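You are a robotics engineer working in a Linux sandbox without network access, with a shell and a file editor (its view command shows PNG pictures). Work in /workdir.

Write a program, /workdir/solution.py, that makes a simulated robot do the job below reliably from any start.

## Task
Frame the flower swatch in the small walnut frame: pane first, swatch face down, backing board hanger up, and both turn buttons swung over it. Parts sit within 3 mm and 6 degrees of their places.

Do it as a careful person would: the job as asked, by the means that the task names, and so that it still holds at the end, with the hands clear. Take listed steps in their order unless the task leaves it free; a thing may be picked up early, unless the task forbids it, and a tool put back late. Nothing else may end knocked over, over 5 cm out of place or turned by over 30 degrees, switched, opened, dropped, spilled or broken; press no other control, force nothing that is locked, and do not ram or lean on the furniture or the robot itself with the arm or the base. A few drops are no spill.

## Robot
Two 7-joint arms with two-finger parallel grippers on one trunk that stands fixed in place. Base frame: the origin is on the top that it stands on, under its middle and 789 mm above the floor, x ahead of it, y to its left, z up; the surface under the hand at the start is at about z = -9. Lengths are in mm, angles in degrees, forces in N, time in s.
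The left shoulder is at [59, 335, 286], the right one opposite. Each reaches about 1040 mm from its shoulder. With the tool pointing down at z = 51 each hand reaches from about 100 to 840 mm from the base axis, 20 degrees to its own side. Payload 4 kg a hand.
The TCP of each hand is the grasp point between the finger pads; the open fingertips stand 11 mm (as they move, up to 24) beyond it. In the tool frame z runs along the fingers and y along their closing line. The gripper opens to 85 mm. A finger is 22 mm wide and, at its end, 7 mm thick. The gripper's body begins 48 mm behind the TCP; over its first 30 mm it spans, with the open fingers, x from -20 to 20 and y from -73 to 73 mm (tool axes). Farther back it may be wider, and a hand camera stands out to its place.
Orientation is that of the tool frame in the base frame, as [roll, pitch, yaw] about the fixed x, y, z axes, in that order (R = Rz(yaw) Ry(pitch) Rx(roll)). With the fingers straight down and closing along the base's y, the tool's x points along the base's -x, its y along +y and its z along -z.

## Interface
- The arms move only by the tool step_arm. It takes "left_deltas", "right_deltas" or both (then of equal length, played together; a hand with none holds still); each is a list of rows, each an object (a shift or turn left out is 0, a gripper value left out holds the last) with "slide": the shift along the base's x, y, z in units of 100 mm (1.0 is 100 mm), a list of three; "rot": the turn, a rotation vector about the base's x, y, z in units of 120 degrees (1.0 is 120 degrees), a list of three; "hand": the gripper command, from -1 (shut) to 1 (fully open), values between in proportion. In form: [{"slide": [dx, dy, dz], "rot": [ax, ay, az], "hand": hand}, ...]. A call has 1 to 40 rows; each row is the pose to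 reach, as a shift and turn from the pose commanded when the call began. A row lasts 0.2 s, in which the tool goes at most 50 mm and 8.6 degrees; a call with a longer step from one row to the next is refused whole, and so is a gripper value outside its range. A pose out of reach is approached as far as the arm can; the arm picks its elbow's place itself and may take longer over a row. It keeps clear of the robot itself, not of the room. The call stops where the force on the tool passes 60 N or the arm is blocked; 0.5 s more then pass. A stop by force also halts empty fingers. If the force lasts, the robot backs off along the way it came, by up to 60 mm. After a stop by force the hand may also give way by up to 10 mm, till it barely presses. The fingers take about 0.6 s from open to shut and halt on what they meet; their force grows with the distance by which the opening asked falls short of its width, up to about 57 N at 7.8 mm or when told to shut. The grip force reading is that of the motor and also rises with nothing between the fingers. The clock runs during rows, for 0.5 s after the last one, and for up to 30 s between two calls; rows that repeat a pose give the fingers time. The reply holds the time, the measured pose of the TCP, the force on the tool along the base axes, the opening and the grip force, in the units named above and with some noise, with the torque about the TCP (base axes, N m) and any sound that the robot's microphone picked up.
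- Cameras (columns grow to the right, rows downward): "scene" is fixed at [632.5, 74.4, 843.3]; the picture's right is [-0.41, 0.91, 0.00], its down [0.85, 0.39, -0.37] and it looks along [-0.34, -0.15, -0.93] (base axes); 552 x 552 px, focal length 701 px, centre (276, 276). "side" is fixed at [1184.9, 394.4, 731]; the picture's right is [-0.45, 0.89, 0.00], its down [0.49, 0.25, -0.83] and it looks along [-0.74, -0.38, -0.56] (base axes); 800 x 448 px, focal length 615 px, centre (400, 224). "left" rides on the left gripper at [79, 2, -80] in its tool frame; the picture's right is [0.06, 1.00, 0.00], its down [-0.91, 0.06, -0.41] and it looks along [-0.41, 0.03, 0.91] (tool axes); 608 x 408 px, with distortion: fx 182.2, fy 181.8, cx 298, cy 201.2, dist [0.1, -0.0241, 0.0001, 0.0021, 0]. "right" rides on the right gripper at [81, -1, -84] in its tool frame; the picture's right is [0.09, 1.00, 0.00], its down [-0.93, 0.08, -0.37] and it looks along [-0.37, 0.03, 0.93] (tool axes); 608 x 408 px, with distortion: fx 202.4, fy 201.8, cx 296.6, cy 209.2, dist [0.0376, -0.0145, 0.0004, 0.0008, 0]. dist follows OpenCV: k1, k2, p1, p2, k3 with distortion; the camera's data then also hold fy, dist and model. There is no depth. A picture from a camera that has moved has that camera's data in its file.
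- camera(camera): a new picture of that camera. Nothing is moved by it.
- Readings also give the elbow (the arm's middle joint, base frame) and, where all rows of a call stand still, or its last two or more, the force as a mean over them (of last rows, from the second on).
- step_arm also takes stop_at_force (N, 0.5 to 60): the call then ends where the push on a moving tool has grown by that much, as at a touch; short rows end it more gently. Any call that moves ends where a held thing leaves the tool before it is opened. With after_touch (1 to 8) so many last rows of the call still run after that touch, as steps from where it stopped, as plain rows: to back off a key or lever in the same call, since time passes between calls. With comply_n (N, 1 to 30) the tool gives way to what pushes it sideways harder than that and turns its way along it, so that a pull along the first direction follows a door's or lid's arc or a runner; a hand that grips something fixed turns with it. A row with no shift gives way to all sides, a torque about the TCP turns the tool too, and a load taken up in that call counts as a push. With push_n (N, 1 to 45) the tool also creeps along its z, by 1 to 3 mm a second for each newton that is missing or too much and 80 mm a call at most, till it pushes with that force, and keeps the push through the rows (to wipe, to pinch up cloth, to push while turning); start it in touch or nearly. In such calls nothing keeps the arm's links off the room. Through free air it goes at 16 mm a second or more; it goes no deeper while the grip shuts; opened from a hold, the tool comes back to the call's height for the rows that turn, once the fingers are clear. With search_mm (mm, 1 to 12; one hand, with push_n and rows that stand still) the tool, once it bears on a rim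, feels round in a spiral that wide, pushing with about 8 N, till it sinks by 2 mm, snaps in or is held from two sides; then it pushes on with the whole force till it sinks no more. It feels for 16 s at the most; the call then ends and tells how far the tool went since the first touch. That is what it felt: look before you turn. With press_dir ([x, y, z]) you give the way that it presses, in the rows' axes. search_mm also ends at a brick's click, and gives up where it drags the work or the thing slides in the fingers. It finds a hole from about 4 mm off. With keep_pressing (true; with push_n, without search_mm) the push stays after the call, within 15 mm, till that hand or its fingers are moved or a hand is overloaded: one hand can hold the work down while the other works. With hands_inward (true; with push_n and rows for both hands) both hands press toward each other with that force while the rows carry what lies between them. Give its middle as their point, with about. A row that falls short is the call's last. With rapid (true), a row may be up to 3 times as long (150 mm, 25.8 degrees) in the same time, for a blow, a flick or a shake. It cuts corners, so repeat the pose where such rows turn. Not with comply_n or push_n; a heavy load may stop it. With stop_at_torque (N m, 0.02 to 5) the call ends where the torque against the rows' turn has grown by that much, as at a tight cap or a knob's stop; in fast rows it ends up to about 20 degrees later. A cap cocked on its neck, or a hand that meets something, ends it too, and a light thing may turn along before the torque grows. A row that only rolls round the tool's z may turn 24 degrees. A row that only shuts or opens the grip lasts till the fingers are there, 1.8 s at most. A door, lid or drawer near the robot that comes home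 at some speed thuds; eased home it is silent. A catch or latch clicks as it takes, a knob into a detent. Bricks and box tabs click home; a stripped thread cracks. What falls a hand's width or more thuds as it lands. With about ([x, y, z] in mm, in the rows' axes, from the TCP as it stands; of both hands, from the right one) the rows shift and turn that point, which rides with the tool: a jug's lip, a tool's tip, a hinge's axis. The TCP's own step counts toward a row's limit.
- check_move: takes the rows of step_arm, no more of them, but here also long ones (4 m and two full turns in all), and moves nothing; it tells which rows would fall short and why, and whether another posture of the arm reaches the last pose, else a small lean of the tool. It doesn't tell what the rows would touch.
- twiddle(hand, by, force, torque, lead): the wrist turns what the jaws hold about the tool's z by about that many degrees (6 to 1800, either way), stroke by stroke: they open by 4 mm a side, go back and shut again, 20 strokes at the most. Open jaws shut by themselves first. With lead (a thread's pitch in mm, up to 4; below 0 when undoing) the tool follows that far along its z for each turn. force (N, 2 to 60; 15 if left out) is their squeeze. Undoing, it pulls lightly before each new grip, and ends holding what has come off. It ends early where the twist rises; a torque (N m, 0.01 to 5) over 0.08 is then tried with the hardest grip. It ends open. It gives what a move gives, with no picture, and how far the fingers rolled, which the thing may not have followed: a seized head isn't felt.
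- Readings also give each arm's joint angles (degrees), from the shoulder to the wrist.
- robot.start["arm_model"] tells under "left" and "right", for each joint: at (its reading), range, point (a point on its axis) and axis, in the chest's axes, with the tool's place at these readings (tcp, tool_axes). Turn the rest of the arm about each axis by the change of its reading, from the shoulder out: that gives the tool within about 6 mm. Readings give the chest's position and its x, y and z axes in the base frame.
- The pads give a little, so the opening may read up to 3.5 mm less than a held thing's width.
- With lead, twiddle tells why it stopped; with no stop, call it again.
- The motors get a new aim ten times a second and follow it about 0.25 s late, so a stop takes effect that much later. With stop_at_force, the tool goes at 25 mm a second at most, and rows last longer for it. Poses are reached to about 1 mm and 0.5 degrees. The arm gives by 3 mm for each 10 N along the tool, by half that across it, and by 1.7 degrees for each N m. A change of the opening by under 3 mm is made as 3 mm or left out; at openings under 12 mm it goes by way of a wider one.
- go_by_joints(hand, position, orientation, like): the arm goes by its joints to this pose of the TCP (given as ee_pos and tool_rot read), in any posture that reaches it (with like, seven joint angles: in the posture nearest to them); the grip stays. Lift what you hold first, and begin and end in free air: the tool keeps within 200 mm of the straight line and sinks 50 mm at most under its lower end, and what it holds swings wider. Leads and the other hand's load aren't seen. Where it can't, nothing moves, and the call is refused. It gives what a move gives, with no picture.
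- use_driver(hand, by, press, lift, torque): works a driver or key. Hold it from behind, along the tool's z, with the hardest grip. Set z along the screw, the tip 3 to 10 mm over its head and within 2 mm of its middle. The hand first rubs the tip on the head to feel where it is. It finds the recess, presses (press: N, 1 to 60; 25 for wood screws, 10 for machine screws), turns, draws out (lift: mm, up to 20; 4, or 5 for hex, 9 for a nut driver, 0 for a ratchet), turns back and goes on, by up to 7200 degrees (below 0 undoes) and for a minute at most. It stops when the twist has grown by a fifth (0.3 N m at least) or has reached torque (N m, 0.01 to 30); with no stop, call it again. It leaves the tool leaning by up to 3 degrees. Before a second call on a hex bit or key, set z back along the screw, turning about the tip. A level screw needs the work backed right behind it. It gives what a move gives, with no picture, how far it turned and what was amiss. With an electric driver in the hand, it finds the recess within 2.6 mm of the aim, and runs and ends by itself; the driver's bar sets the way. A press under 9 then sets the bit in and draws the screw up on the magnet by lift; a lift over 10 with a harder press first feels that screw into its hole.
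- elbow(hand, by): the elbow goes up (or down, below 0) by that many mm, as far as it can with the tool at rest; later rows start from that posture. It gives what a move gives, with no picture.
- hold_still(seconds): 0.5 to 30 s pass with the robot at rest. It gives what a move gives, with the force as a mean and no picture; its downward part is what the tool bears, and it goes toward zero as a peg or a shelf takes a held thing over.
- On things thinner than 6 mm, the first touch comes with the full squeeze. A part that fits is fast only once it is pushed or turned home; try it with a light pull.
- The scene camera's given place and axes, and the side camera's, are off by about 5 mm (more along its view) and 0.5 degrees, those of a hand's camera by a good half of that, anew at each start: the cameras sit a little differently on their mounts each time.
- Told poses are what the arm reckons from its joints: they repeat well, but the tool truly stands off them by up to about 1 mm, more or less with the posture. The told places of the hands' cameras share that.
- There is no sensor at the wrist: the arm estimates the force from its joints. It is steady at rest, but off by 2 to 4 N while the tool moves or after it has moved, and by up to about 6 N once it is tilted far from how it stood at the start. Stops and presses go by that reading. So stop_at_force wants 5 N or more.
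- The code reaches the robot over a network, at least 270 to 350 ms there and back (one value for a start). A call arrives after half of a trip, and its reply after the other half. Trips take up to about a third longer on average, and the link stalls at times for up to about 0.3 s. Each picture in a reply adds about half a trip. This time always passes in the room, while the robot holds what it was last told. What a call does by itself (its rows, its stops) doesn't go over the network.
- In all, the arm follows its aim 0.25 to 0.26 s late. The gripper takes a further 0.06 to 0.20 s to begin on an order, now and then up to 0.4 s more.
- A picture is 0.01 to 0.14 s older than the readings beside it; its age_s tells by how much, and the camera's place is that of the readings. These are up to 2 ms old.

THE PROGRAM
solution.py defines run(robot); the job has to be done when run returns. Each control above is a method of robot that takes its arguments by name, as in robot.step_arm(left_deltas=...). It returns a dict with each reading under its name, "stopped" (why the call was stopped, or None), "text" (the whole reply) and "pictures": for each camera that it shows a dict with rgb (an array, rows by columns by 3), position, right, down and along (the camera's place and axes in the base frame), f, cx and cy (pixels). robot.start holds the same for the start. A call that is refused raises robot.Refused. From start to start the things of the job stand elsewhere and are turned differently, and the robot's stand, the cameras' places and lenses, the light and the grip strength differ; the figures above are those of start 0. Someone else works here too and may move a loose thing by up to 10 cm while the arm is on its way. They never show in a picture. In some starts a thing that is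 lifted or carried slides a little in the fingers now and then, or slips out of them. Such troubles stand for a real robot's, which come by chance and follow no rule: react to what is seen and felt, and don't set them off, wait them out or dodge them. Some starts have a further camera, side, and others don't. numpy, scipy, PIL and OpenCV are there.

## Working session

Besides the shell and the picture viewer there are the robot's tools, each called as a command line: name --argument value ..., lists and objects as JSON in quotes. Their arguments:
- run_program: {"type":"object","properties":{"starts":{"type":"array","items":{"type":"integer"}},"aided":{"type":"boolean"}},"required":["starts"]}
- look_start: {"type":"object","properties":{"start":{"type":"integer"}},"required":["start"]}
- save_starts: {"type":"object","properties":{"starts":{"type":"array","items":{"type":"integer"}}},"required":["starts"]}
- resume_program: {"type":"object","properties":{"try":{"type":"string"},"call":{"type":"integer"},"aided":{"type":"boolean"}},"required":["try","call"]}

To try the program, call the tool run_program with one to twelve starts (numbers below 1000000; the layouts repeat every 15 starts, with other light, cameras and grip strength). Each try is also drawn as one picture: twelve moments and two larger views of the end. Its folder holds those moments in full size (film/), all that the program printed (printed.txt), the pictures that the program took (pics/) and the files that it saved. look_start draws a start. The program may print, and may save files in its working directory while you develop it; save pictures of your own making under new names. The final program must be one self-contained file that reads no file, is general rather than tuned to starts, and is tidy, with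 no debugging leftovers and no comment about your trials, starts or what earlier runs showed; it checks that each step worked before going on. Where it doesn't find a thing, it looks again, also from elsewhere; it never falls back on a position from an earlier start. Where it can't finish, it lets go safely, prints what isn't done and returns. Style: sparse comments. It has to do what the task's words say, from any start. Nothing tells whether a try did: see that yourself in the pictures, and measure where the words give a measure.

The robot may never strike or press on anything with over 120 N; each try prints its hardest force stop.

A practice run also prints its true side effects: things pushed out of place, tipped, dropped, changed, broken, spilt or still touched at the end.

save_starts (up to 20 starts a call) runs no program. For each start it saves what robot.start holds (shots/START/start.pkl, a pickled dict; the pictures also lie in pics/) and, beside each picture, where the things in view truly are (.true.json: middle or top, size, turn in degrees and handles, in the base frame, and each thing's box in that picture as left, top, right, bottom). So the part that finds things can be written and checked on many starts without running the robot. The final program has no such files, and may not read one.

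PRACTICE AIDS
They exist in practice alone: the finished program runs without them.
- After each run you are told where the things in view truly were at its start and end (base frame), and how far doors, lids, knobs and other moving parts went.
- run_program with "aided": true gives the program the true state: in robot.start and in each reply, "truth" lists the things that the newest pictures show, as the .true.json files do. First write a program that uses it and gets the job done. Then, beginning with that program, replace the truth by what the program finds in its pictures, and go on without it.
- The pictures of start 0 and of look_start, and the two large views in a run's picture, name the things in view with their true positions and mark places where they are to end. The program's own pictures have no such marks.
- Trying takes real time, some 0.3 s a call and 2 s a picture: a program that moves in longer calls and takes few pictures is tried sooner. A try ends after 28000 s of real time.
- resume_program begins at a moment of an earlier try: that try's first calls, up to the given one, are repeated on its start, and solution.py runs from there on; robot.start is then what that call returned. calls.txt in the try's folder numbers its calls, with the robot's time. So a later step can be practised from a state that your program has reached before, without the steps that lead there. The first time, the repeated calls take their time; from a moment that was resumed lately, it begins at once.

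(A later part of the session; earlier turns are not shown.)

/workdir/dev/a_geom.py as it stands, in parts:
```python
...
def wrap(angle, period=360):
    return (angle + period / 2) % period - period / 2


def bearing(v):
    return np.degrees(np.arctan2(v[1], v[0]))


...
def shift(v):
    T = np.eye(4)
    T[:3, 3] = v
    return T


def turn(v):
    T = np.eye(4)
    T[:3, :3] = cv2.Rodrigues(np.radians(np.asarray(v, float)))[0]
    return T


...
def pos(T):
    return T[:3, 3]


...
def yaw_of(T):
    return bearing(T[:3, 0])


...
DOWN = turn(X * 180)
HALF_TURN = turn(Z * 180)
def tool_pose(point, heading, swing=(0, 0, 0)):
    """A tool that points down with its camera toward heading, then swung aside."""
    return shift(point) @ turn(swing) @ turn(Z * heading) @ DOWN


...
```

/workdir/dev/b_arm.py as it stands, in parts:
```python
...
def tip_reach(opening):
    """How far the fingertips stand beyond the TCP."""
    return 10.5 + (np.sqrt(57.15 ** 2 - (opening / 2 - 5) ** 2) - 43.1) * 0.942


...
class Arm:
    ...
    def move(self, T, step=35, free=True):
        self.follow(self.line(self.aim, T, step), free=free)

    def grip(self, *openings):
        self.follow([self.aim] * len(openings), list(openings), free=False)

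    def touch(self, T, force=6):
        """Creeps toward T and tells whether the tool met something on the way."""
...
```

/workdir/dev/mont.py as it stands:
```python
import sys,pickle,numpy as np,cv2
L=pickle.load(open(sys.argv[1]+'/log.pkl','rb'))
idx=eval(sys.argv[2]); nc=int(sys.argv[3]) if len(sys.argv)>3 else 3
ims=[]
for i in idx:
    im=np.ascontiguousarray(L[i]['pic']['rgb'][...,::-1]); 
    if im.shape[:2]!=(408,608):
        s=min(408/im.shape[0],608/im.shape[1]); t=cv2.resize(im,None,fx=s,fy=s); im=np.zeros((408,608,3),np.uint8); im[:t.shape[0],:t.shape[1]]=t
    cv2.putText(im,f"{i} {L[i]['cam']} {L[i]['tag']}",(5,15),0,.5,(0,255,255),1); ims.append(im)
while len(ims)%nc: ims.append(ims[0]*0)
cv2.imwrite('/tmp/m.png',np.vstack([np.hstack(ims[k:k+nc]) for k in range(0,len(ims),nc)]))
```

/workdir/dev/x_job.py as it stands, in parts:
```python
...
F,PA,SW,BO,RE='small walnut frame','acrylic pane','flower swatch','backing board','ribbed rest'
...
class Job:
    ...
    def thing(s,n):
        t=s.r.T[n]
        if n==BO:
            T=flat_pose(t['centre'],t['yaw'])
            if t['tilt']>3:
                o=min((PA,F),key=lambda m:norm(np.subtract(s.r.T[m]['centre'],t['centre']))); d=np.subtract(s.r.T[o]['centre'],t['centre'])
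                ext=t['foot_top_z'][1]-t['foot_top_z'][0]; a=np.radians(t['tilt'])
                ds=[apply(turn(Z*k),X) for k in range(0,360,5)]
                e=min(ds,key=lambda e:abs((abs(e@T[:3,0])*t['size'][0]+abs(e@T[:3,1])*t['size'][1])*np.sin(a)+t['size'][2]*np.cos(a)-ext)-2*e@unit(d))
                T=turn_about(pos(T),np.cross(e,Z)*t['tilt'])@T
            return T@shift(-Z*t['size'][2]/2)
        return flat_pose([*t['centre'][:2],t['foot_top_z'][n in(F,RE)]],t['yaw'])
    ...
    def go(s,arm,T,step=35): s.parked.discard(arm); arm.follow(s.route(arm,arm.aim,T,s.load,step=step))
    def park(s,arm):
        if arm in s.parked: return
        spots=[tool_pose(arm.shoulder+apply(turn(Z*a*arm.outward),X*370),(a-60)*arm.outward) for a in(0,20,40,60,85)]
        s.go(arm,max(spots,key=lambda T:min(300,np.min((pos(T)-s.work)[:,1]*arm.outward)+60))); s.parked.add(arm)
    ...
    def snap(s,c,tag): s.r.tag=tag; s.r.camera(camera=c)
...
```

run_program --starts '[76,14,0,2,4,5,6,7,8,9,12,13]' --aided true

```text
start 76: the program ran to its end; ended at 173 s after 100 calls; force stops 0; side effects: none; picture: runs/007_start76/film.png
truly, at the start (base frame, mm): small walnut frame middle [399.0, -21.0, 1.0], turned -127.0 degrees; acrylic pane middle [553.0, -7.0, 11.0], turned -25.0 degrees; flower swatch middle [456.0, -144.0, 12.0], turned 146.0 degrees; backing board middle [346.0, 70.0, 2.0], turned 46.0 degrees; left turn button middle [423.0, 28.0, 13.0], turned to 0.0 degrees (shut 90.0, open 0.0); pen pot middle [285.0, -262.0, 44.0], turned -125.0 degrees; small canvas middle [259.0, 178.0, 3.0], turned 52.0 degrees; teal dotted cotton middle [259.0, 179.0, -5.0], its own corners [[283.0, -14.0, -5.0], [449.0, 199.0, -5.0], [237.0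, 368.0, -5.0], [70.0, 155.0, -5.0]], 100% lying open; ribbed rest middle [502.0, -76.0, 2.0], turned 56.0 degrees; right turn button middle [375.0, -70.0, 13.0], turned to 0.0 degrees (shut 90.0, open 0.0)
truly, at the end (base frame, mm): small walnut frame middle [399.0, -21.0, 1.0], turned -127.0 degrees; acrylic pane middle [399.0, -21.0, 0.0], turned -127.0 degrees; flower swatch middle [447.0, -162.0, 12.0], turned 149.0 degrees; backing board middle [362.0, 29.0, 11.0], turned 53.0 degrees; left turn button middle [423.0, 28.0, 13.0], turned to 0.0 degrees (shut 90.0, open 0.0); right turn button middle [375.0, -70.0, 13.0], turned to 0.0 degrees (shut 90.0, open 0.0); ribbed rest middle [495.0, -87.0, 2.0], turned 56.0 degrees; small canvas middle [259.0, 178.0, 3.0], turned 52.0 degrees; teal dotted cotton middle [259.0, 179.0, -5.0], its own corners [[283.0, -14.0, -5.0], [449.0, 199.0, -5.0], [237.0, 368.0, -5.0], [70.0, 155.0, -5.0]], 100% lying open; pen pot middle [285.0, -262.0, 44.0], turned -125.0 degrees
truly, parts that move: left turn button turns from 90 (shut) to 0 (open) degrees: 0 at the start, 0 to 0 on the way, 0 at the end; right turn button turns from 90 (shut) to 0 (open) degrees: 0 at the start, 0 to 0 on the way, 0 at the end
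 pane right 0 -3.7 9 54.0 29.7 pane [0. 0.] z[3. 8.] yaw 0 tilt 2 t=70.6
pane [0. 0.] z[-9. -7.] yaw 0 tilt 0 t=74.5
 swatch left 1 35 1 50 True 4.8 0.0 [  2.1 -11.   24.3] [ 83.3 -69.3  98.1]
swatch [ 83.7 123.2] z[2. 5.] yaw -84 tilt 0 t=139.8
 board left 2 0 TROUBLE board held stopped in row 9 (left hand): the held thing left the tool; the commanded pose is now the measured one

start 14: the program ran to its end; ended at 173 s after 99 calls; force stops 0; side effects: none; picture: runs/007_start14/film.png
truly, at the start (base frame, mm): small walnut frame middle [204.0, -288.0, 0.0], turned -18.0 degrees; acrylic pane middle [362.0, -455.0, 9.0], turned 104.0 degrees; flower swatch middle [172.0, -457.0, 10.0], turned 92.0 degrees; backing board middle [234.0, -207.0, 14.0], turned 27.0 degrees; glue bottle middle [406.0, -299.0, 80.0], turned 126.0 degrees; pen pot middle [431.0, -66.0, 42.0], turned 136.0 degrees; ribbed rest middle [266.0, -453.0, 1.0], turned 2.0 degrees; teal dotted cotton middle [294.0, -104.0, -7.0], its own corners [[155.0, -241.0, -7.0], [426.0, -242.0, -7.0], [429.0, 29.0, -7.0], [159.0, 31.0, -7.0]], 100% lying open; small canvas middle [250.0, -67.0, 1.0], turned -1.0 degrees; sponge middle [404.0, 142.0, 9.0]; right turn button middle [255.0, -294.0, 10.0], turned to 0.0 degrees (shut 90.0, open 0.0); left turn button middle [154.0, -282.0, 10.0], turned to 0.0 degrees (shut 90.0, open 0.0)
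truly, at the end (base frame, mm): small walnut frame middle [204.0, -288.0, -1.0], turned -18.0 degrees; acrylic pane middle [205.0, -288.0, -2.0], turned 162.0 degrees; flower swatch middle [172.0, -458.0, 10.0], turned 92.0 degrees; backing board middle [80.0, -190.0, -1.0], turned 27.0 degrees; ribbed rest middle [266.0, -454.0, 1.0], turned 2.0 degrees; right turn button middle [255.0, -294.0, 10.0], turned to 0.0 degrees (shut 90.0, open 0.0); left turn button middle [154.0, -282.0, 10.0], turned to 0.0 degrees (shut 90.0, open 0.0); glue bottle middle [406.0, -299.0, 80.0], turned 126.0 degrees; sponge middle [404.0, 142.0, 9.0]
truly, parts that move: right turn button turns from 90 (shut) to 0 (open) degrees: 0 at the start, 0 to 0 on the way, 0 at the end; left turn button turns from 90 (shut) to 0 (open) degrees: 0 at the start, 0 to 0 on the way, 0 at the end
park [  80. -190.   -7.] board left 2 0 touch True [-0.1 -0.2 -0. ]
 pane right -25 5.5 12 50.4 50.9 pane [1.  0.3] z[7. 9.] yaw 0 tilt 0 t=133.8
pane [1.  0.3] z[-9. -7.] yaw 0 tilt 0 t=137.6
TROUBLE swatch no way

start 0: the program ran to its end; ended at 97 s after 62 calls; force stops 0; side effects: the hand isn't clear of sf pane; picture: runs/007_start0/film.png
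truly, at the start (base frame, mm): small walnut frame middle [413.0, 30.0, -2.0], turned -134.0 degrees; acrylic pane middle [581.0, -33.0, 7.0], turned -33.0 degrees; flower swatch middle [440.0, -157.0, 8.0], turned 131.0 degrees; backing board middle [582.0, -38.0, 15.0], turned 75.0 degrees; left turn button middle [443.0, 75.0, 9.0], turned to 0.0 degrees (shut 90.0, open 0.0); pen pot middle [278.0, -240.0, 40.0], turned 163.0 degrees; small canvas middle [277.0, 166.0, 0.0], turned 48.0 degrees; teal dotted cotton middle [277.0, 167.0, -9.0], its own corners [[287.0, -27.0, -9.0], [469.0, 173.0, -9.0], [269.0, 357.0, -9.0], [87.0, 157.0, -8.0]], 100% lying open; ribbed rest middle [508.0, -98.0, -1.0], turned 41.0 degrees; right turn button middle [384.0, -14.0, 9.0], turned to 0.0 degrees (shut 90.0, open 0.0); sponge middle [188.0, 390.0, 7.0]
truly, at the end (base frame, mm): small walnut frame middle [413.0, 30.0, -2.0], turned -134.0 degrees; acrylic pane middle [579.0, -36.0, 7.0], turned -33.0 degrees; flower swatch middle [443.0, -153.0, 8.0], turned 130.0 degrees; backing board middle [360.0, -90.0, -2.0], turned 75.0 degrees; ribbed rest middle [512.0, -93.0, -1.0], turned 41.0 degrees; left turn button middle [443.0, 75.0, 9.0], turned to 0.0 degrees (shut 90.0, open 0.0); right turn button middle [384.0, -14.0, 9.0], turned to 0.0 degrees (shut 90.0, open 0.0); small canvas middle [277.0, 166.0, 0.0], turned 48.0 degrees; pen pot middle [278.0, -240.0, 40.0], turned 163.0 degrees; teal dotted cotton middle [277.0, 167.0, -9.0], its own corners [[287.0, -27.0, -9.0], [469.0, 173.0, -9.0], [269.0, 357.0, -9.0], [87.0, 157.0, -8.0]], 100% lying open; sponge middle [188.0, 390.0, 7.0]
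truly, parts that move: left turn button turns from 90 (shut) to 0 (open) degrees: 0 at the start, 0 to 0 on the way, 0 at the end; right turn button turns from 90 (shut) to 0 (open) degrees: 0 at the start, 0 to 0 on the way, 0 at the end
park [360. -90.  -9.] board right 0 0 touch True [-0.3 -0.1  0.1]
 pane right 0 1.2 16 50.4 22.5 TROUBLE pane held stopped in row 3 (right hand): the held thing left the tool; the commanded pose is now the measured one

start 2: the program ran to its end; ended at 97 s after 60 calls; force stops 0; side effects: the hand isn't clear of sf pane; picture: runs/007_start2/film.png
truly, at the start (base frame, mm): small walnut frame middle [385.0, -15.0, 7.0], turned 39.0 degrees; acrylic pane middle [494.0, -95.0, 18.0], turned -48.0 degrees; flower swatch middle [341.0, -183.0, 19.0], turned 120.0 degrees; backing board middle [358.0, -21.0, 22.0], turned -19.0 degrees; ribbed rest middle [419.0, -137.0, 9.0], turned 30.0 degrees; right turn button middle [421.0, 27.0, 19.0], turned to 0.0 degrees (shut 90.0, open 0.0); left turn button middle [350.0, -57.0, 19.0], turned to 0.0 degrees (shut 90.0, open 0.0); small canvas middle [202.0, 159.0, 8.0], turned 34.0 degrees; teal dotted cotton middle [203.0, 160.0, 0.0], its own corners [[165.0, -31.0, 0.0], [390.0, 120.0, 0.0], [240.0, 346.0, 0.0], [15.0, 195.0, 1.0]], 100% lying open
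truly, at the end (base frame, mm): small walnut frame middle [385.0, -15.0, 7.0], turned 39.0 degrees; acrylic pane middle [491.0, -97.0, 18.0], turned -48.0 degrees; flower swatch middle [342.0, -182.0, 19.0], turned 120.0 degrees; backing board middle [270.0, -69.0, 7.0], turned -19.0 degrees; ribbed rest middle [423.0, -134.0, 9.0], turned 30.0 degrees; right turn button middle [421.0, 27.0, 19.0], turned to 0.0 degrees (shut 90.0, open 0.0); left turn button middle [350.0, -57.0, 19.0], turned to 0.0 degrees (shut 90.0, open 0.0); sponge middle [196.0, 437.0, 16.0]; small canvas middle [202.0, 159.0, 8.0], turned 34.0 degrees; teal dotted cotton middle [203.0, 160.0, 0.0], its own corners [[165.0, -31.0, 0.0], [390.0, 120.0, 0.0], [240.0, 346.0, 0.0], [15.0, 195.0, 1.0]], 100% lying open
truly, parts that move: right turn button turns from 90 (shut) to 0 (open) degrees: 0 at the start, 0 to 0 on the way, 0 at the end; left turn button turns from 90 (shut) to 0 (open) degrees: 0 at the start, 0 to 0 on the way, 0 at the end
park [270. -70.   0.] board right 0 0 touch True [0.4 0.6 1.6]
 pane right 0 -1.2 12 50.8 16.0 TROUBLE pane hover stopped in row 5 (right hand): the held thing left the tool; the commanded pose is now the measured one

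start 4: the program ran to its end; ended at 115 s after 64 calls; force stops 0; side effects: sf rest is still touched; picture: runs/007_start4/film.png
truly, at the start (base frame, mm): small walnut frame middle [357.0, -182.0, 3.0], turned 18.0 degrees; acrylic pane middle [378.0, -309.0, 15.0], turned 103.0 degrees; flower swatch middle [213.0, -302.0, 15.0], turned 88.0 degrees; backing board middle [378.0, -226.0, 18.0], turned 85.0 degrees; right turn button middle [401.0, -157.0, 14.0], turned to 0.0 degrees (shut 90.0, open 0.0); ribbed rest middle [297.0, -305.0, 5.0], turned -2.0 degrees; small canvas middle [262.0, 22.0, 5.0], turned 14.0 degrees; left turn button middle [312.0, -206.0, 14.0], turned to 0.0 degrees (shut 90.0, open 0.0); teal dotted cotton middle [263.0, 23.0, -3.0], its own corners [[162.0, -143.0, -3.0], [425.0, -80.0, -3.0], [363.0, 185.0, -3.0], [100.0, 121.0, -3.0]], 100% lying open
truly, at the end (base frame, mm): small walnut frame middle [357.0, -182.0, 3.0], turned 18.0 degrees; acrylic pane middle [379.0, -308.0, 14.0], turned 103.0 degrees; flower swatch middle [213.0, -303.0, 15.0], turned 88.0 degrees; backing board middle [230.0, -201.0, 3.0], turned 85.0 degrees; ribbed rest middle [299.0, -305.0, 5.0], turned -2.0 degrees; left turn button middle [312.0, -206.0, 14.0], turned to 0.0 degrees (shut 90.0, open 0.0); right turn button middle [402.0, -157.0, 14.0], turned to 0.0 degrees (shut 90.0, open 0.0); sponge middle [342.0, 243.0, 13.0]; small canvas middle [262.0, 22.0, 5.0], turned 14.0 degrees; teal dotted cotton middle [263.0, 23.0, -3.0], its own corners [[162.0, -143.0, -3.0], [425.0, -80.0, -3.0], [363.0, 185.0, -3.0], [100.0, 121.0, -3.0]], 100% lying open
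truly, parts that move: right turn button turns from 90 (shut) to 0 (open) degrees: 0 at the start, 0 to 0 on the way, 0 at the end; left turn button turns from 90 (shut) to 0 (open) degrees: 0 at the start, 0 to 0 on the way, 0 at the end
park [ 230. -200.   -3.] board left 2 0 touch True [0.2 0.7 7.7]
TROUBLE pane hover stopped in row 1 (right hand): the held thing left the tool; the commanded pose is now the measured one

start 5: the program ran to its end; ended at 296 s after 162 calls; force stops 0; side effects: none; picture: runs/007_start5/film.png
truly, at the start (base frame, mm): small walnut frame middle [359.0, -95.0, 6.0], turned 39.0 degrees; acrylic pane middle [496.0, -143.0, 15.0], turned 132.0 degrees; flower swatch middle [346.0, -237.0, 15.0], turned 122.0 degrees; backing board middle [420.0, -222.0, 22.0], turned -150.0 degrees; right turn button middle [394.0, -52.0, 18.0], turned to 0.0 degrees (shut 90.0, open 0.0); pen pot middle [248.0, -332.0, 48.0], turned 59.0 degrees; ribbed rest middle [424.0, -189.0, 6.0], turned 32.0 degrees; left turn button middle [323.0, -137.0, 18.0], turned to 0.0 degrees (shut 90.0, open 0.0); small canvas middle [255.0, 106.0, 8.0], turned 37.0 degrees; teal dotted cotton middle [255.0, 107.0, -1.0], its own corners [[228.0, -85.0, -1.0], [444.0, 77.0, -1.0], [282.0, 295.0, -1.0], [66.0, 133.0, 0.0]], 100% lying open
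truly, at the end (base frame, mm): small walnut frame middle [382.0, -81.0, 6.0], turned 47.0 degrees; flower swatch middle [305.0, -261.0, 10.0], turned 122.0 degrees; backing board middle [382.0, -82.0, 12.0], turned -133.0 degrees; pen pot middle [248.0, -332.0, 48.0], turned 59.0 degrees; sponge middle [179.0, 376.0, 15.0]; small canvas middle [255.0, 106.0, 8.0], turned 37.0 degrees; teal dotted cotton middle [255.0, 107.0, -1.0], its own corners [[228.0, -85.0, -1.0], [444.0, 77.0, -1.0], [282.0, 295.0, -1.0], [66.0, 133.0, 0.0]], 100% lying open
truly, parts that move: right turn button turns from 90 (shut) to 0 (open) degrees: 0 at the start, 0 to 88.9 on the way, 88.9 at the end; left turn button turns from 90 (shut) to 0 (open) degrees: 0 at the start, 0 to 82.3 on the way, 82.3 at the end
park [ 260. -170.   -1.] board left 0 0 touch True [ 0.2 -0.6  1.7]
 pane left 0 -0.9 10 54.4 46.1 pane [-1.4 -0.1] z[6. 9.] yaw 0 tilt 0 t=111.3
pane [-1.4 -0.1] z[-10.   2.] yaw 0 tilt 6 t=115.3
 swatch right 1 35 -1 40 True 3.6 0.0 [-0.6 -0.4 53.6] [174.1 -25.7  85.5]
swatch [-175.1  -86. ] z[-14.   8.] yaw 83 tilt 21 t=186.7
 board left 0 0 touch True [ 0.3 -0.2  4.7]
board [ 0.8 -0.6] z[-8. 16.] yaw 0 tilt 6 t=234.5
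 button left 0 2.9 5.0 [ 0.2 -1.1  8.2] 82.3 [6.4 7. ]
 button left 0 2.9 4.0 [-0.6  1.6  3.2] 88.9 [1. 1.]
t 294.9

start 6: the program ran to its end; ended at 264 s after 144 calls; force stops 0; side effects: none; picture: runs/007_start6/film.png
truly, at the start (base frame, mm): small walnut frame middle [373.0, -105.0, 5.0], turned 29.0 degrees; acrylic pane middle [457.0, -243.0, 17.0], turned 102.0 degrees; flower swatch middle [272.0, -273.0, 17.0], turned 100.0 degrees; backing board middle [200.0, -326.0, 6.0], turned 106.0 degrees; right turn button middle [416.0, -67.0, 18.0], turned to 0.0 degrees (shut 90.0, open 0.0); left turn button middle [329.0, -142.0, 18.0], turned to 0.0 degrees (shut 90.0, open 0.0); ribbed rest middle [362.0, -257.0, 7.0], turned 10.0 degrees; small canvas middle [245.0, 78.0, 7.0], turned 19.0 degrees; teal dotted cotton middle [246.0, 79.0, -1.0], its own corners [[159.0, -95.0, -1.0], [415.0, -10.0, -1.0], [331.0, 248.0, -1.0], [75.0, 163.0, -1.0]], 100% lying open
truly, at the end (base frame, mm): small walnut frame middle [375.0, -105.0, 5.0], turned 30.0 degrees; acrylic pane middle [374.0, -105.0, 4.0], turned -151.0 degrees; flower swatch middle [374.0, -106.0, 6.0], turned 30.0 degrees; backing board middle [375.0, -105.0, 15.0], turned 30.0 degrees; sponge middle [278.0, 386.0, 15.0]; small canvas middle [245.0, 78.0, 7.0], turned 19.0 degrees; ribbed rest middle [360.0, -258.0, 7.0], turned 10.0 degrees; teal dotted cotton middle [246.0, 79.0, -1.0], its own corners [[159.0, -95.0, -1.0], [415.0, -10.0, -1.0], [331.0, 248.0, -1.0], [75.0, 163.0, -1.0]], 100% lying open
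truly, parts that move: right turn button turns from 90 (shut) to 0 (open) degrees: 0 at the start, 0 to 89.2 on the way, 89.2 at the end; left turn button turns from 90 (shut) to 0 (open) degrees: 0 at the start, 0 to 90 on the way, 90 at the end
 pane right 0 2.7 2 56.4 20.2 pane [0. 0.] z[ 8. 10.] yaw 0 tilt 0 t=73.4
pane [0. 0.] z[-10.  -8.] yaw 0 tilt 0 t=77.2
 swatch right -1 35 -1 40 True 4.3 3.1 [-0.2 -0.9 -6.3] [ 0.2 -1.1 -6.7]
swatch [-0.9  0.5] z[-8. -5.] yaw 0 tilt 180 t=150.1
 board left 2 0 touch True [ 0.  -0.4 -1. ]
board [ 0.9 -0.5] z[-5. 10.] yaw 0 tilt 0 t=202.8
 button left 0 3.1 4.1 [ 1.8 -0.2  4. ] 90.0 [1. 0.]
 button left 0 3.1 3.8 [2.4 1.  4.4] 89.2 [2.2 1. ]
t 263.8

start 7: the program ran to its end; ended at 161 s after 92 calls; force stops 0; side effects: none; picture: runs/007_start7/film.png
truly, at the start (base frame, mm): small walnut frame middle [424.0, 17.0, 3.0], turned -105.0 degrees; acrylic pane middle [603.0, 111.0, 12.0], turned -28.0 degrees; flower swatch middle [525.0, -36.0, 13.0], turned 153.0 degrees; backing board middle [554.0, 124.0, 18.0], turned 139.0 degrees; right turn button middle [420.0, -36.0, 14.0], turned to 0.0 degrees (shut 90.0, open 0.0); left turn button middle [428.0, 69.0, 14.0], turned to 0.0 degrees (shut 90.0, open 0.0); ribbed rest middle [562.0, 37.0, 4.0], turned 63.0 degrees; small canvas middle [251.0, 196.0, 5.0], turned 61.0 degrees; teal dotted cotton middle [251.0, 197.0, -3.0], its own corners [[304.0, 10.0, -3.0], [436.0, 245.0, -3.0], [201.0, 380.0, -3.0], [68.0, 144.0, -3.0]], 100% lying open
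truly, at the end (base frame, mm): small walnut frame middle [424.0, 17.0, 3.0], turned -105.0 degrees; acrylic pane middle [425.0, 18.0, 6.0], turned -105.0 degrees; flower swatch middle [453.0, -32.0, 13.0], turned 82.0 degrees; backing board middle [500.0, 141.0, 3.0], turned 138.0 degrees; left turn button middle [428.0, 69.0, 14.0], turned to 0.0 degrees (shut 90.0, open 0.0); right turn button middle [420.0, -36.0, 14.0], turned to 0.0 degrees (shut 90.0, open 0.0); ribbed rest middle [559.0, 33.0, 4.0], turned 63.0 degrees; small canvas middle [251.0, 196.0, 5.0], turned 61.0 degrees; teal dotted cotton middle [251.0, 197.0, -3.0], its own corners [[304.0, 10.0, -3.0], [436.0, 245.0, -3.0], [201.0, 380.0, -3.0], [68.0, 144.0, -3.0]], 100% lying open
truly, parts that move: right turn button turns from 90 (shut) to 0 (open) degrees: 0 at the start, 0 to 0 on the way, 0 at the end; left turn button turns from 90 (shut) to 0 (open) degrees: 0 at the start, 0 to 0 on the way, 0 at the end
park [500. 140.  -4.] board right 2 0 touch True [0.4 0.4 1.1]
 pane left 0 -2.9 -1 52.5 52.7 pane [-1.  -0.3] z[7. 9.] yaw 0 tilt 0 t=114.5
pane [-1.2  0.7] z[-10.   2.] yaw 0 tilt 6 t=118.4
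 swatch left 1 35 1 40 True 2.3 0.4 [-2.  17.5 -8.2] TROUBLE swatch held stopped in row 19 (left hand): the held thing left the tool; the commanded pose is now the measured one

start 8: the program ran to its end; ended at 277 s after 161 calls; force stops 0; side effects: none; picture: runs/007_start8/film.png
truly, at the start (base frame, mm): small walnut frame middle [365.0, 24.0, 6.0], turned 36.0 degrees; acrylic pane middle [561.0, -3.0, 18.0], turned -58.0 degrees; flower swatch middle [416.0, -90.0, 18.0], turned 122.0 degrees; backing board middle [295.0, 14.0, 19.0], turned -92.0 degrees; right turn button middle [402.0, 63.0, 17.0], turned to 0.0 degrees (shut 90.0, open 0.0); pen pot middle [279.0, -212.0, 48.0], turned 171.0 degrees; ribbed rest middle [486.0, -46.0, 8.0], turned 32.0 degrees; left turn button middle [329.0, -15.0, 17.0], turned to 0.0 degrees (shut 90.0, open 0.0); small canvas middle [246.0, 189.0, 8.0], turned 42.0 degrees; teal dotted cotton middle [246.0, 190.0, 0.0], its own corners [[236.0, -4.0, 0.0], [437.0, 177.0, 0.0], [256.0, 380.0, 0.0], [56.0, 199.0, 0.0]], 100% lying open
truly, at the end (base frame, mm): small walnut frame middle [322.0, 46.0, 6.0], turned 93.0 degrees; acrylic pane middle [322.0, 45.0, 4.0], turned -87.0 degrees; flower swatch middle [395.0, -102.0, 18.0], turned 118.0 degrees; backing board middle [322.0, 47.0, 17.0], turned -87.0 degrees; pen pot middle [279.0, -212.0, 48.0], turned 171.0 degrees; small canvas middle [232.0, 196.0, 8.0], turned 36.0 degrees; teal dotted cotton middle [232.0, 196.0, 0.0], its own corners [[209.0, 6.0, 2.0], [405.0, 151.0, 0.0], [265.0, 382.0, 0.0], [46.0, 223.0, 0.0]], 96% lying open; right turn button middle [320.0, 88.0, 17.0], turned to 89.1 degrees (shut 90.0,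 open 0.0); ribbed rest middle [475.0, -54.0, 8.0], turned 32.0 degrees; sponge middle [144.0, 429.0, 15.0]; left turn button middle [333.0, 0.0, 17.0], turned to 32.6 degrees (shut 90.0, open 0.0)
truly, parts that move: right turn button turns from 90 (shut) to 0 (open) degrees: 0 at the start, 0 to 89.1 on the way, 89.1 at the end; left turn button turns from 90 (shut) to 0 (open) degrees: 0 at the start, 0 to 34.3 on the way, 32.6 at the end
park [250. -30.  -1.] board left 0 0 touch True [0.3 0.2 1.5]
 pane left 0 -3.3 0 52.8 53.5 pane [-1.4 -0.2] z[7. 9.] yaw 0 tilt 0 t=107.6
pane [-1.4 -0.2] z[-10.   2.] yaw 0 tilt 6 t=111.4
 swatch left 1 35 1 50 True 4.9 0.0 [-1.4 -9.2 27.4] [-50.  115.2 -59.3]
swatch [ -49.8 -119.6] z[3. 7.] yaw 82 tilt 0 t=171.0
 board left 0 0 touch True [ 0.  -0.   7.2]
board [-0.  0.] z[-8. 15.] yaw 0 tilt 6 t=211.8
 button left 0 2.7 7.0 [ 4.  -2.8  7.8] 32.6 [49.2 56. ]
 button right 0 2.7 3.0 [0.2 1.2 4.6] 89.1 [1. 1.]
t 276.6

start 9: the program ran to its end; ended at 152 s after 75 calls; force stops 0; side effects: none; picture: runs/007_start9/film.png
truly, at the start (base frame, mm): small walnut frame middle [250.0, -216.0, 1.0], turned 10.0 degrees; acrylic pane middle [459.0, -295.0, 12.0], turned -67.0 degrees; flower swatch middle [284.0, -325.0, 12.0], turned 100.0 degrees; backing board middle [199.0, -377.0, 1.0], turned -96.0 degrees; glue bottle middle [439.0, -120.0, 82.0], turned 114.0 degrees; right turn button middle [302.0, -196.0, 13.0], turned to 0.0 degrees (shut 90.0, open 0.0); small canvas middle [277.0, 17.0, 3.0], turned 14.0 degrees; ribbed rest middle [373.0, -309.0, 2.0], turned 10.0 degrees; teal dotted cotton middle [277.0, 17.0, -6.0], its own corners [[177.0, -149.0, -6.0], [440.0, -84.0, -6.0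], [376.0, 180.0, -6.0], [114.0, 114.0, -5.0]], 100% lying open; left turn button middle [198.0, -235.0, 13.0], turned to 0.0 degrees (shut 90.0, open 0.0)
truly, at the end (base frame, mm): small walnut frame middle [250.0, -216.0, 1.0], turned 9.0 degrees; acrylic pane middle [250.0, -218.0, 4.0], turned 9.0 degrees; flower swatch middle [172.0, -338.0, 4.0], turned 113.0 degrees; backing board middle [199.0, -377.0, 1.0], turned -96.0 degrees; ribbed rest middle [372.0, -307.0, 2.0], turned 9.0 degrees; right turn button middle [302.0, -197.0, 13.0], turned to 0.0 degrees (shut 90.0, open 0.0); left turn button middle [198.0, -235.0, 13.0], turned to 0.0 degrees (shut 90.0, open 0.0); glue bottle middle [439.0, -120.0, 82.0], turned 114.0 degrees; sponge middle [305.0, 234.0, 10.0]; small canvas middle [277.0, 17.0, 3.0], turned 14.0 degrees; teal dotted cotton middle [277.0, 17.0, -6.0], its own corners [[177.0, -149.0, -6.0], [440.0, -84.0, -6.0], [376.0, 180.0, -6.0], [114.0, 114.0, -5.0]], 100% lying open
truly, parts that move: right turn button turns from 90 (shut) to 0 (open) degrees: 0 at the start, 0 to 0 on the way, 0 at the end; left turn button turns from 90 (shut) to 0 (open) degrees: 0 at the start, 0 to 0 on the way, 0 at the end
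 pane right -12 -1.2 13 55.2 50.7 pane [-1.   0.2] z[0. 5.] yaw -1 tilt 2 t=95.3
pane [-0.3 -2. ] z[-10.   2.] yaw 0 tilt 10 t=99.1
 swatch right 1 35 1 40 True 4.5 3.5 [-0.8 10.  -4.2] TROUBLE swatch held stopped in row 5 (right hand): the held thing left the tool; the commanded pose is now the measured one

start 12: the program ran to its end; ended at 236 s after 126 calls; force stops 0; side effects: none; picture: runs/007_start12/film.png
truly, at the start (base frame, mm): small walnut frame middle [357.0, -200.0, -3.0], turned 12.0 degrees; acrylic pane middle [420.0, -307.0, 8.0], turned -88.0 degrees; flower swatch middle [231.0, -334.0, 9.0], turned 98.0 degrees; backing board middle [294.0, -170.0, 11.0], turned 93.0 degrees; small canvas middle [260.0, 18.0, -1.0], turned 14.0 degrees; teal dotted cotton middle [260.0, 19.0, -10.0], its own corners [[158.0, -146.0, -10.0], [421.0, -84.0, -10.0], [361.0, 180.0, -10.0], [97.0, 118.0, -9.0]], 100% lying open; right turn button middle [407.0, -180.0, 8.0], turned to 0.0 degrees (shut 90.0, open 0.0); left turn button middle [307.0, -221.0, 8.0], turned to 0.0 degrees (shut 90.0, open 0.0); ribbed rest middle [325.0, -322.0, -1.0], turned 8.0 degrees; sponge middle [298.0, 302.0, 6.0]
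truly, at the end (base frame, mm): small walnut frame middle [357.0, -200.0, -3.0], turned 12.0 degrees; acrylic pane middle [357.0, -200.0, -5.0], turned 12.0 degrees; flower swatch middle [214.0, -337.0, 9.0], turned 98.0 degrees; backing board middle [357.0, -200.0, 3.0], turned 12.0 degrees; left turn button middle [307.0, -221.0, 8.0], turned to 0.0 degrees (shut 90.0, open 0.0); right turn button middle [407.0, -180.0, 8.0], turned to 0.0 degrees (shut 90.0, open 0.0); ribbed rest middle [305.0, -324.0, -1.0], turned 8.0 degrees; small canvas middle [260.0, 18.0, -1.0], turned 14.0 degrees; teal dotted cotton middle [260.0, 19.0, -10.0], its own corners [[158.0, -146.0, -10.0], [421.0, -84.0, -10.0], [361.0, 180.0, -10.0], [97.0, 118.0, -9.0]], 100% lying open
truly, parts that move: right turn button turns from 90 (shut) to 0 (open) degrees: 0 at the start, 0 to 0 on the way, 0 at the end; left turn button turns from 90 (shut) to 0 (open) degrees: 0 at the start, 0 to 0 on the way, 0 at the end
park [ 230. -200.  -10.] board left 2 0 touch True [0.  0.  2.2]
 pane right 0 1.6 -6 53.5 35.7 pane [0. 0.] z[ 8. 10.] yaw -1 tilt 0 t=119.5
pane [0. 0.] z[-10.  -8.] yaw 0 tilt 0 t=123.2
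 swatch right 1 35 1 40 True 7.8 0.0 [  0.  -12.4  16.6] [-168.6   90.1  -66.6]
swatch [-168.4 -104.3] z[3. 7.] yaw 86 tilt 0 t=195.9
 board left 2 0 TROUBLE board held stopped in row 18 (left hand): the held thing left the tool; the commanded pose is now the measured one

start 13: the program ran to its end; ended at 305 s after 164 calls; force stops 0; side effects: none; picture: runs/007_start13/film.png
truly, at the start (base frame, mm): small walnut frame middle [308.0, -204.0, 5.0], turned -22.0 degrees; acrylic pane middle [362.0, -340.0, 15.0], turned -111.0 degrees; flower swatch middle [189.0, -321.0, 15.0], turned 84.0 degrees; backing board middle [312.0, -285.0, 20.0], turned -38.0 degrees; right turn button middle [357.0, -213.0, 15.0], turned to 0.0 degrees (shut 90.0, open 0.0); small canvas middle [283.0, 20.0, 6.0], turned 6.0 degrees; teal dotted cotton middle [284.0, 20.0, -1.0], its own corners [[161.0, -130.0, -1.0], [430.0, -103.0, -1.0], [405.0, 167.0, -1.0], [136.0, 140.0, -1.0]], 100% lying open; left turn button middle [258.0, -194.0, 15.0], turned to 0.0 degrees (shut 90.0, open 0.0); ribbed rest middle [276.0, -331.0, 6.0], turned -6.0 degrees; sponge middle [392.0, 222.0, 15.0]
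truly, at the end (base frame, mm): small walnut frame middle [311.0, -191.0, 5.0], turned 1.0 degrees; acrylic pane middle [310.0, -191.0, 3.0], turned -179.0 degrees; flower swatch middle [311.0, -207.0, 11.0], turned -2.0 degrees; backing board middle [304.0, -207.0, 20.0], turned 2.0 degrees; sponge middle [392.0, 222.0, 15.0]; ribbed rest middle [275.0, -331.0, 6.0], turned -6.0 degrees; small canvas middle [283.0, 20.0, 6.0], turned 6.0 degrees
truly, parts that move: right turn button turns from 90 (shut) to 0 (open) degrees: 0 at the start, 0 to 90.1 on the way, 90 at the end; left turn button turns from 90 (shut) to 0 (open) degrees: 0 at the start, 0 to 71.5 on the way, 2.7 at the end
park [ 180. -200.   -2.] board left 0 0 touch True [ 0.1 -0.6  0.1]
 pane right 0 0.0 -15 50.0 27.9 pane [ 1.3 -0.6] z[7. 9.] yaw 0 tilt 0 t=122.1
pane [ 1.3 -0.6] z[-9.  2.] yaw 0 tilt 6 t=126.0
 swatch right -1 35 -1 40 True 3.0 2.9 [-0.9 -1.5 -4.2] [ 0.2 -2.1 -4. ]
swatch [ 1.7 -6.9] z[-1.  4.] yaw -1 tilt 179 t=198.0
 board left 0 0 touch True [-0.5  0.2  7.2]
board [-1.3  0.6] z[-6. 22.] yaw 0 tilt 11 t=241.8
 button left 0 2.9 7.9 [-0.5 -1.   8.1] 66.8 [16.5 23. ]
 button left 0 2.9 10.3 [-0.8  3.8 11. ] 90.0 [0. 0.]
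t 304.2
```

```bash
cd /workdir; f(){ sed -E 's/\[ *-?[0-9]+ +-?[0-9]+ +-?[0-9]+ +-?[0-9]+ +-?[0-9]+ +-?[0-9]+ +-?[0-9]+\]//' | grep -v "pic \|^try\|check_move" | cut -c1-125; }
for s in 0 2 4; do echo "--- $s"; grep -A14 "pic .* pane hover" runs/007_start$s/trace.txt | f; done
for s in 5 7 9; do echo "--- $s"; grep -A26 "pic .* swatch hover" runs/007_start$s/trace.txt | f; done
for s in 76 12; do echo "--- $s"; tail -9 runs/007_start$s/trace.txt | f; done; grep -A3 "^try" runs/007_start14/trace.txt | tail -8 | cut -c1-230
```

```text
--- 0
pane hover r 8 t 90.4 [581.7, -33.1, 24.0] F [-2.0, -1.2, 9.6] o 66.1 3.5 
pane hover r 5 t 92.6 [584.2, -32.4, 28.9] F [0.0, 0.8, 15.6] o 50.4 22.5 
      ~ pane [583.0, -33.0, 8.0] -33.0 2
      ~ swatch [445.0, -151.0, 8.0] 130.0 0
      ~ rest [514.0, -92.0, -1.0] 41.0 0
pane hover r 5 t 94.5 [582.9, -33.1, 30.8] F [1.4, 2.5, 4.0] o 46.1 5.3 
      ~ pane [580.0, -35.0, 9.0] -34.0 3
      ~ swatch [443.0, -153.0, 8.0] 130.0 0
      ~ rest [512.0, -93.0, -1.0] 41.0 0
pane held r 21 t 96.1 [582.5, -34.8, 40.9] F [0.5, 1.2, 0.0] o 48.4 0.1  stopped in row 3 (right hand): the held thing left t
      ~ pane [579.0, -36.0, 7.0] -33.0 0
--- 2
pane hover r 8 t 92.4 [493.3, -94.3, 33.7] F [-2.4, -0.7, 9.1] o 67.5 2.6 
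      ~ swatch [341.0, -183.0, 18.0] 120.0 0
      ~ rest [419.0, -137.0, 8.0] 30.0 0
pane hover r 5 t 94.9 [496.4, -93.5, 39.2] F [1.3, -0.2, 14.6] o 50.8 16.0 
      ~ pane [496.0, -95.0, 20.0] -48.0 4
      ~ swatch [345.0, -180.0, 19.0] 120.0 0
      ~ rest [426.0, -132.0, 8.0] 30.0 0
pane hover r 5 t 96.4 [493.3, -94.1, 41.0] F [1.3, -0.2, 1.7] o 47.6 2.4  stopped in row 5 (right hand): the held thing left 
      ~ pane [491.0, -97.0, 20.0] -48.0 5
      ~ swatch [342.0, -182.0, 19.0] 120.0 0
      ~ rest [423.0, -134.0, 9.0] 30.0 0
--- 4
pane hover r 8 t 112.5 [377.7, -307.4, 31.6] F [-2.5, -1.4, 10.4] o 64.0 3.7 
      ~ pane [378.0, -309.0, 14.0] 103.0 0
pane hover r 5 t 114.1 [378.7, -306.9, 33.3] F [-0.3, -1.0, 1.8] o 58.0 1.6  stopped in row 1 (right hand): the held thing le
      ~ pane [379.0, -308.0, 14.0] 103.0 0
      ~ swatch [213.0, -303.0, 15.0] 88.0 0
      ~ rest [299.0, -305.0, 5.0] -2.0 0
--- 5
swatch hover r 5 t 147.8 [386.4, -213.0, 35.2] F [1.3, 1.9, 1.1] o 14.1 0.0 
swatch hover r 8 t 149.9 [386.9, -212.5, 29.3] F [1.3, 0.1, 3.2] o 13.4 0.1  stopped in row 6 (right hand): the force on the 
swatch hover r 2 t 151.2 [386.2, -212.8, 29.9] F [3.3, 0.3, 2.6] o 14.1 0.1 
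      ~ swatch [346.0, -237.0, 15.0] 121.0 0
swatch hover r 9 t 153.8 [377.3, -219.3, 30.2] F [2.8, 1.5, -0.1] o 14.1 0.0 
      ~ swatch [344.0, -239.0, 15.0] 121.0 0
      ~ rest [421.0, -190.0, 6.0] 32.0 0
swatch under r 7 t 156.6 [371.7, -221.8, 54.8] F [2.0, -1.1, 1.6] o 0.0 75.7 
      ~ swatch [305.0, -261.0, 10.0] 122.0 21
swatch under r 5 t 158.4 [378.6, -217.4, 70.4] F [2.1, 0.9, 0.1] o 0.0 75.2 
swatch held r 40 t 167.8 [368.1, -90.4, 109.2] F [0.9, 2.1, 0.0] o 0.0 74.7 
swatch held r 13 t 171.2 [364.9, -57.5, 78.1] F [0.4, 1.7, 3.2] o 0.0 75.3 
swatch over r 8 t 174.7 [365.0, -57.0, 55.7] F [0.3, 2.3, 2.0] o 0.0 75.2 
swatch over r 7 t 176.9 [369.0, -61.8, 55.8] F [0.9, 2.4, 1.5] o 0.0 74.7 
swatch in r 4 t 179.4 [371.7, -65.0, 60.3] F [0.0, 1.6, 0.8] o 14.1 0.1 
swatch in r 12 t 182.7 [365.4, -56.9, 43.7] F [1.6, 1.1, 3.2] o 14.1 0.3 
swatch in r 7 t 184.9 [357.7, -48.3, 44.0] F [2.6, 0.3, 1.5] o 14.1 0.1 
swatch in r 5 t 186.7 [358.0, -48.4, 73.7] F [0.0, 0.9, -1.3] o 14.1 0.2 
===== swatch [-175.1  -86. ] z[-14.   8.] yaw 83 tilt 21 t=186.7
look r 39 t 195.4 [346.9, -572.3, 285.3] F [0.5, 3.4, -0.7] o 14.1 0.1 
--- 7
swatch hover l 5 t 144.5 [545.5, 4.1, 32.3] F [-4.2, 0.6, 3.5] o 14.5 0.0 
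swatch hover l 8 t 146.7 [545.3, 3.7, 27.6] F [-5.0, -2.0, 5.6] o 14.5 0.1  stopped in row 6 (left hand): the force on the to
      ~ swatch [525.0, -37.0, 13.0] 153.0 0
      ~ rest [562.0, 36.0, 4.0] 63.0 0
swatch hover l 2 t 148.0 [544.6, 4.0, 27.8] F [-3.9, -1.5, 4.7] o 14.5 0.1 
      ~ swatch [524.0, -36.0, 13.0] 153.0 0
      ~ rest [562.0, 37.0, 4.0] 63.0 0
swatch hover l 8 t 150.4 [540.2, -4.3, 27.8] F [-1.5, -0.2, 2.8] o 14.5 0.1 
      ~ swatch [521.0, -40.0, 13.0] 153.0 0
      ~ rest [559.0, 33.0, 4.0] 63.0 0
swatch under l 7 t 153.2 [538.2, -9.2, 51.7] F [-3.1, -1.5, 2.2] o 0.4 81.7 
      ~ swatch [517.0, -48.0, 43.0] 153.0 12
swatch under l 5 t 155.0 [541.7, -2.7, 66.4] F [-3.3, -3.2, 1.5] o 0.4 81.2 
      ~ swatch [521.0, -41.0, 58.0] 153.0 12
      ~ swatch [520.0, -41.0, 57.0] 153.0 12
swatch held l 27 t 160.2 [426.8, 19.4, 103.6] F [2.5, -1.8, 0.7] o 0.0 65.5  stopped in row 19 (left hand): the held thing le
      ~ swatch [453.0, -32.0, 13.0] 82.0 24
--- 9
swatch hover r 5 t 137.4 [332.5, -314.7, 32.2] F [-0.5, 0.4, 2.8] o 13.6 0.0 
swatch hover r 8 t 139.8 [332.5, -315.1, 25.4] F [-1.3, 0.1, 5.0] o 13.6 0.1  stopped in row 7 (right hand): the force on the
      ~ rest [379.0, -306.0, 2.0] 9.0 0
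swatch hover r 2 t 141.0 [332.0, -315.3, 25.8] F [-0.1, 0.5, 4.3] o 13.6 0.1 
swatch hover r 10 t 143.9 [320.2, -317.7, 25.9] F [0.0, -0.7, 3.1] o 13.6 0.1 
      ~ swatch [278.0, -324.0, 12.0] 100.0 0
      ~ rest [372.0, -307.0, 2.0] 9.0 0
swatch under r 7 t 146.7 [314.9, -318.3, 51.1] F [-1.5, 0.5, 1.8] o 3.5 61.2 
      ~ swatch [271.0, -325.0, 32.0] 100.0 14
swatch under r 5 t 148.7 [322.6, -317.2, 65.8] F [-1.3, 1.2, 1.8] o 3.5 61.1 
      ~ swatch [279.0, -324.0, 47.0] 100.0 14
swatch held r 27 t 151.1 [315.4, -309.8, 86.7] F [-1.1, -0.6, 2.6] o 0.0 52.7  stopped in row 5 (right hand): the held thing 
      ~ swatch [172.0, -338.0, 4.0] 113.0 11
--- 76
board hover l 6 t 164.7 [346.4, 70.3, 24.2] F [0.9, -0.5, -2.5] o 30.0 0.1 
board hover l 4 t 167.0 [346.6, 70.2, 24.4] F [0.8, -0.4, -2.5] o 12.0 28.4 
board hover l 5 t 168.9 [346.4, 69.7, 36.5] F [0.0, 0.3, -3.0] o 12.0 28.8 
      ~ board [346.0, 69.0, 14.0] 46.0 1
      ~ board [346.0, 70.0, 14.0] 46.0 1
board held l 12 t 172.0 [391.4, -8.8, 59.2] F [0.9, -0.2, -1.6] o 3.6 0.0  stopped in row 9 (left hand): the held thing left 
      ~ board [362.0, 29.0, 11.0] 53.0 21
--- 12
board hover l 6 t 226.8 [230.5, -201.1, 19.1] F [-0.6, -0.6, 1.4] o 29.5 0.0 
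board hover l 4 t 228.8 [230.5, -201.2, 19.4] F [-0.5, -0.7, 1.3] o 12.0 52.4 
board hover l 5 t 230.6 [230.2, -201.0, 31.0] F [-2.8, 0.3, 1.3] o 12.0 52.9 
      ~ board [230.0, -201.0, 9.0] 93.0 0
      ~ board [230.0, -201.0, 8.0] 93.0 0
board held l 18 t 235.2 [357.2, -199.8, 53.7] F [-1.4, -0.5, 1.8] o 3.1 0.0  stopped in row 18 (left hand): the held thing le
      ~ board [357.0, -200.0, 3.0] 12.0 0
check_move r 13 0.6 right hand would fall short: row 12, 13 (row 12: joint 1 at its end (1 is at the shoulder); short by 23.0 mm and 16.0 degrees; another posture of the arm reaches the last pose)
try 3.4 right (1, 41, -1, 40)
check_move r 18 0.8 right hand would fall short: row 16, 17, 18 (row 16: joint 1 at its end (1 is at the shoulder); short by 7.0 mm and 7.0 degrees; another posture of the arm reaches the last pose)
try 4.2 right (-1, 41, -1, 50)
check_move r 13 0.6 right hand would fall short: row 12, 13 (row 12: joint 1 at its end (1 is at the shoulder); short by 5.0 mm and 3.0 degrees; another posture of the arm reaches the last pose)
try 4.6 right (1, 41, -1, 50)
check_move r 18 0.8 right hand would fall short: row 17, 18 (row 17: joint 1 at its end (1 is at the shoulder); short by 5.0 mm and 5.0 degrees; another posture of the arm reaches the last pose)
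   pic 27 scene trouble
```

```bash
cd /workdir && cat > dev/x_e1.py <<'E'

def settle(arm,T,n=4,tol=.15,say=False):
    arm.move(T,4,free=False)
    for _ in range(n):
        e=pos(T)-pos(arm.pose)
        if say: print(np.round(e,1),end='')
        if abs(e[2])<tol and not say: break
        arm.move(shift(e)@arm.aim,free=False)
def exp(s):
    for a in s.arms: s.park(a)
    s.snap('scene','first'); T=s.r.T; s.table=T[F]['foot_top_z'][0]; arm=s.arms[1]; w=T[PA]['size'][1]
    P=s.thing(PA); R=s.thing(RE); u=-((pos(P)-pos(R))@R[:3,1])/(P[:3,0]@R[:3,1]); sk=wrap(yaw_of(P)-yaw_of(R)-90,180)
    face=lambda P: P if abs(wrap(yaw_of(P)-bearing(pos(P)-arm.shoulder)))<90 else P@HALF_TURN
    g=face(P@shift([u,0,-6])@turn(Z*(np.clip(sk,-5,5)-sk)))@DOWN@shift(-Z*tip_reach(w))
    s.go(arm,shift(Z*25)@g); arm.grip(w+12); settle(arm,shift(Z*20)@g,say=True); print(); arm.move(g,6); arm.grip(w+6,w+2,w-6,w-6); w=min(arm.opening,w+.4); print('w',arm.opening); arm.move(shift(Z*14)@g,8)
    spot=np.array({0:[290,-110],1:[230,-160]}[int(T[F]['centre'][1]<-60)]+[s.table]); g=tool_pose(spot+Z*(tip_reach(w)+1),yaw_of(R)); s.go(arm,shift(Z*20)@g); arm.move(g,6); arm.grip(w+9); arm.move(shift(Z*10)@g)
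    for lean,clear,sq in((0,.3,.7),(0,.3,4),(0,.8,1.5),(25,.3,.7),(25,.3,4),(0,0,1.5),(0,-.5,1.5)):
        P=face(s.thing(PA)); P[2,3]=s.table; s.r.tag=f'{lean} {clear} {sq}'
        g=P@shift(Z*11*abs(np.sin(np.radians(lean))))@DOWN@turn(-Y*lean)@shift(-Z*tip_reach(w))
        try:
            arm.move(shift(Z*10)@g); arm.grip(w+7); arm.move(shift(Z*3)@g,4); hit=arm.touch(shift(-Z*6)@g); z0=pos(arm.pose)[2]+(tip_reach(w)-tip_reach(arm.opening))*np.cos(np.radians(lean)); f=arm.force[2]
            g2=shift(Z*(z0+clear-g[2,3]))@g; settle(arm,g2); z1=pos(arm.pose)[2]-z0
            arm.grip(w+3.2-min(sq,1)); arm.grip(w-sq,w-sq); o=(arm.opening,arm.squeeze,round(pos(arm.pose)[2]-z0,1))
            if sq==4: s.snap('right','pinch')
            print(lean,clear,sq,'touch',hit,round(z0-g[2,3],1),f,'at',round(z1,1),*o,end=' ')
            arm.move(shift(Z*12)@g2,5); print('lifted',T[PA]['foot_top_z'][0]-s.table); arm.move(shift(Z*1)@g2,4)
        except Trouble as e: print('T',str(e)[20:70])
        arm.grip(w+9); arm.move(shift(Z*12)@arm.aim)
    S=face(s.thing(SW)); g=S@shift(-Z*.0)@DOWN@shift(-Z*tip_reach(w)); s.go(arm,shift(Z*20)@g)
    for sq in(-.4,0,.3,.6,1.):
        g=face(s.thing(SW))@DOWN@shift(-Z*tip_reach(w)); s.r.tag='sw'
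        try:
            arm.move(g,5); arm.grip(w+3.2-sq); arm.grip(w-sq,w-sq); print('sw',sq,round(w-arm.opening,1),arm.squeeze,end=' '); s.snap('right',f'sw {sq}'); arm.move(shift(Z*10)@g,4); print('lifted',np.subtract(T[SW]['foot_top_z'],S[2,3])); arm.move(g,4)
        except Trouble as e: print('T',str(e)[20:70])
        arm.grip(w+8)
    arm.move(shift(Z*60)@arm.aim)
Job.run=exp
E
cat dev/a_geom.py dev/b_arm.py dev/x_job.py dev/x_e1.py > solution.py && python3 -c "import solution"; python3 dev/mont.py runs/003_start16 '[10,13]' 2; grep -n -i "grip\[" runs/003_start16/printed.txt | cut -c1-150 | sed -n 4,7p
```

```text
(no output)
```

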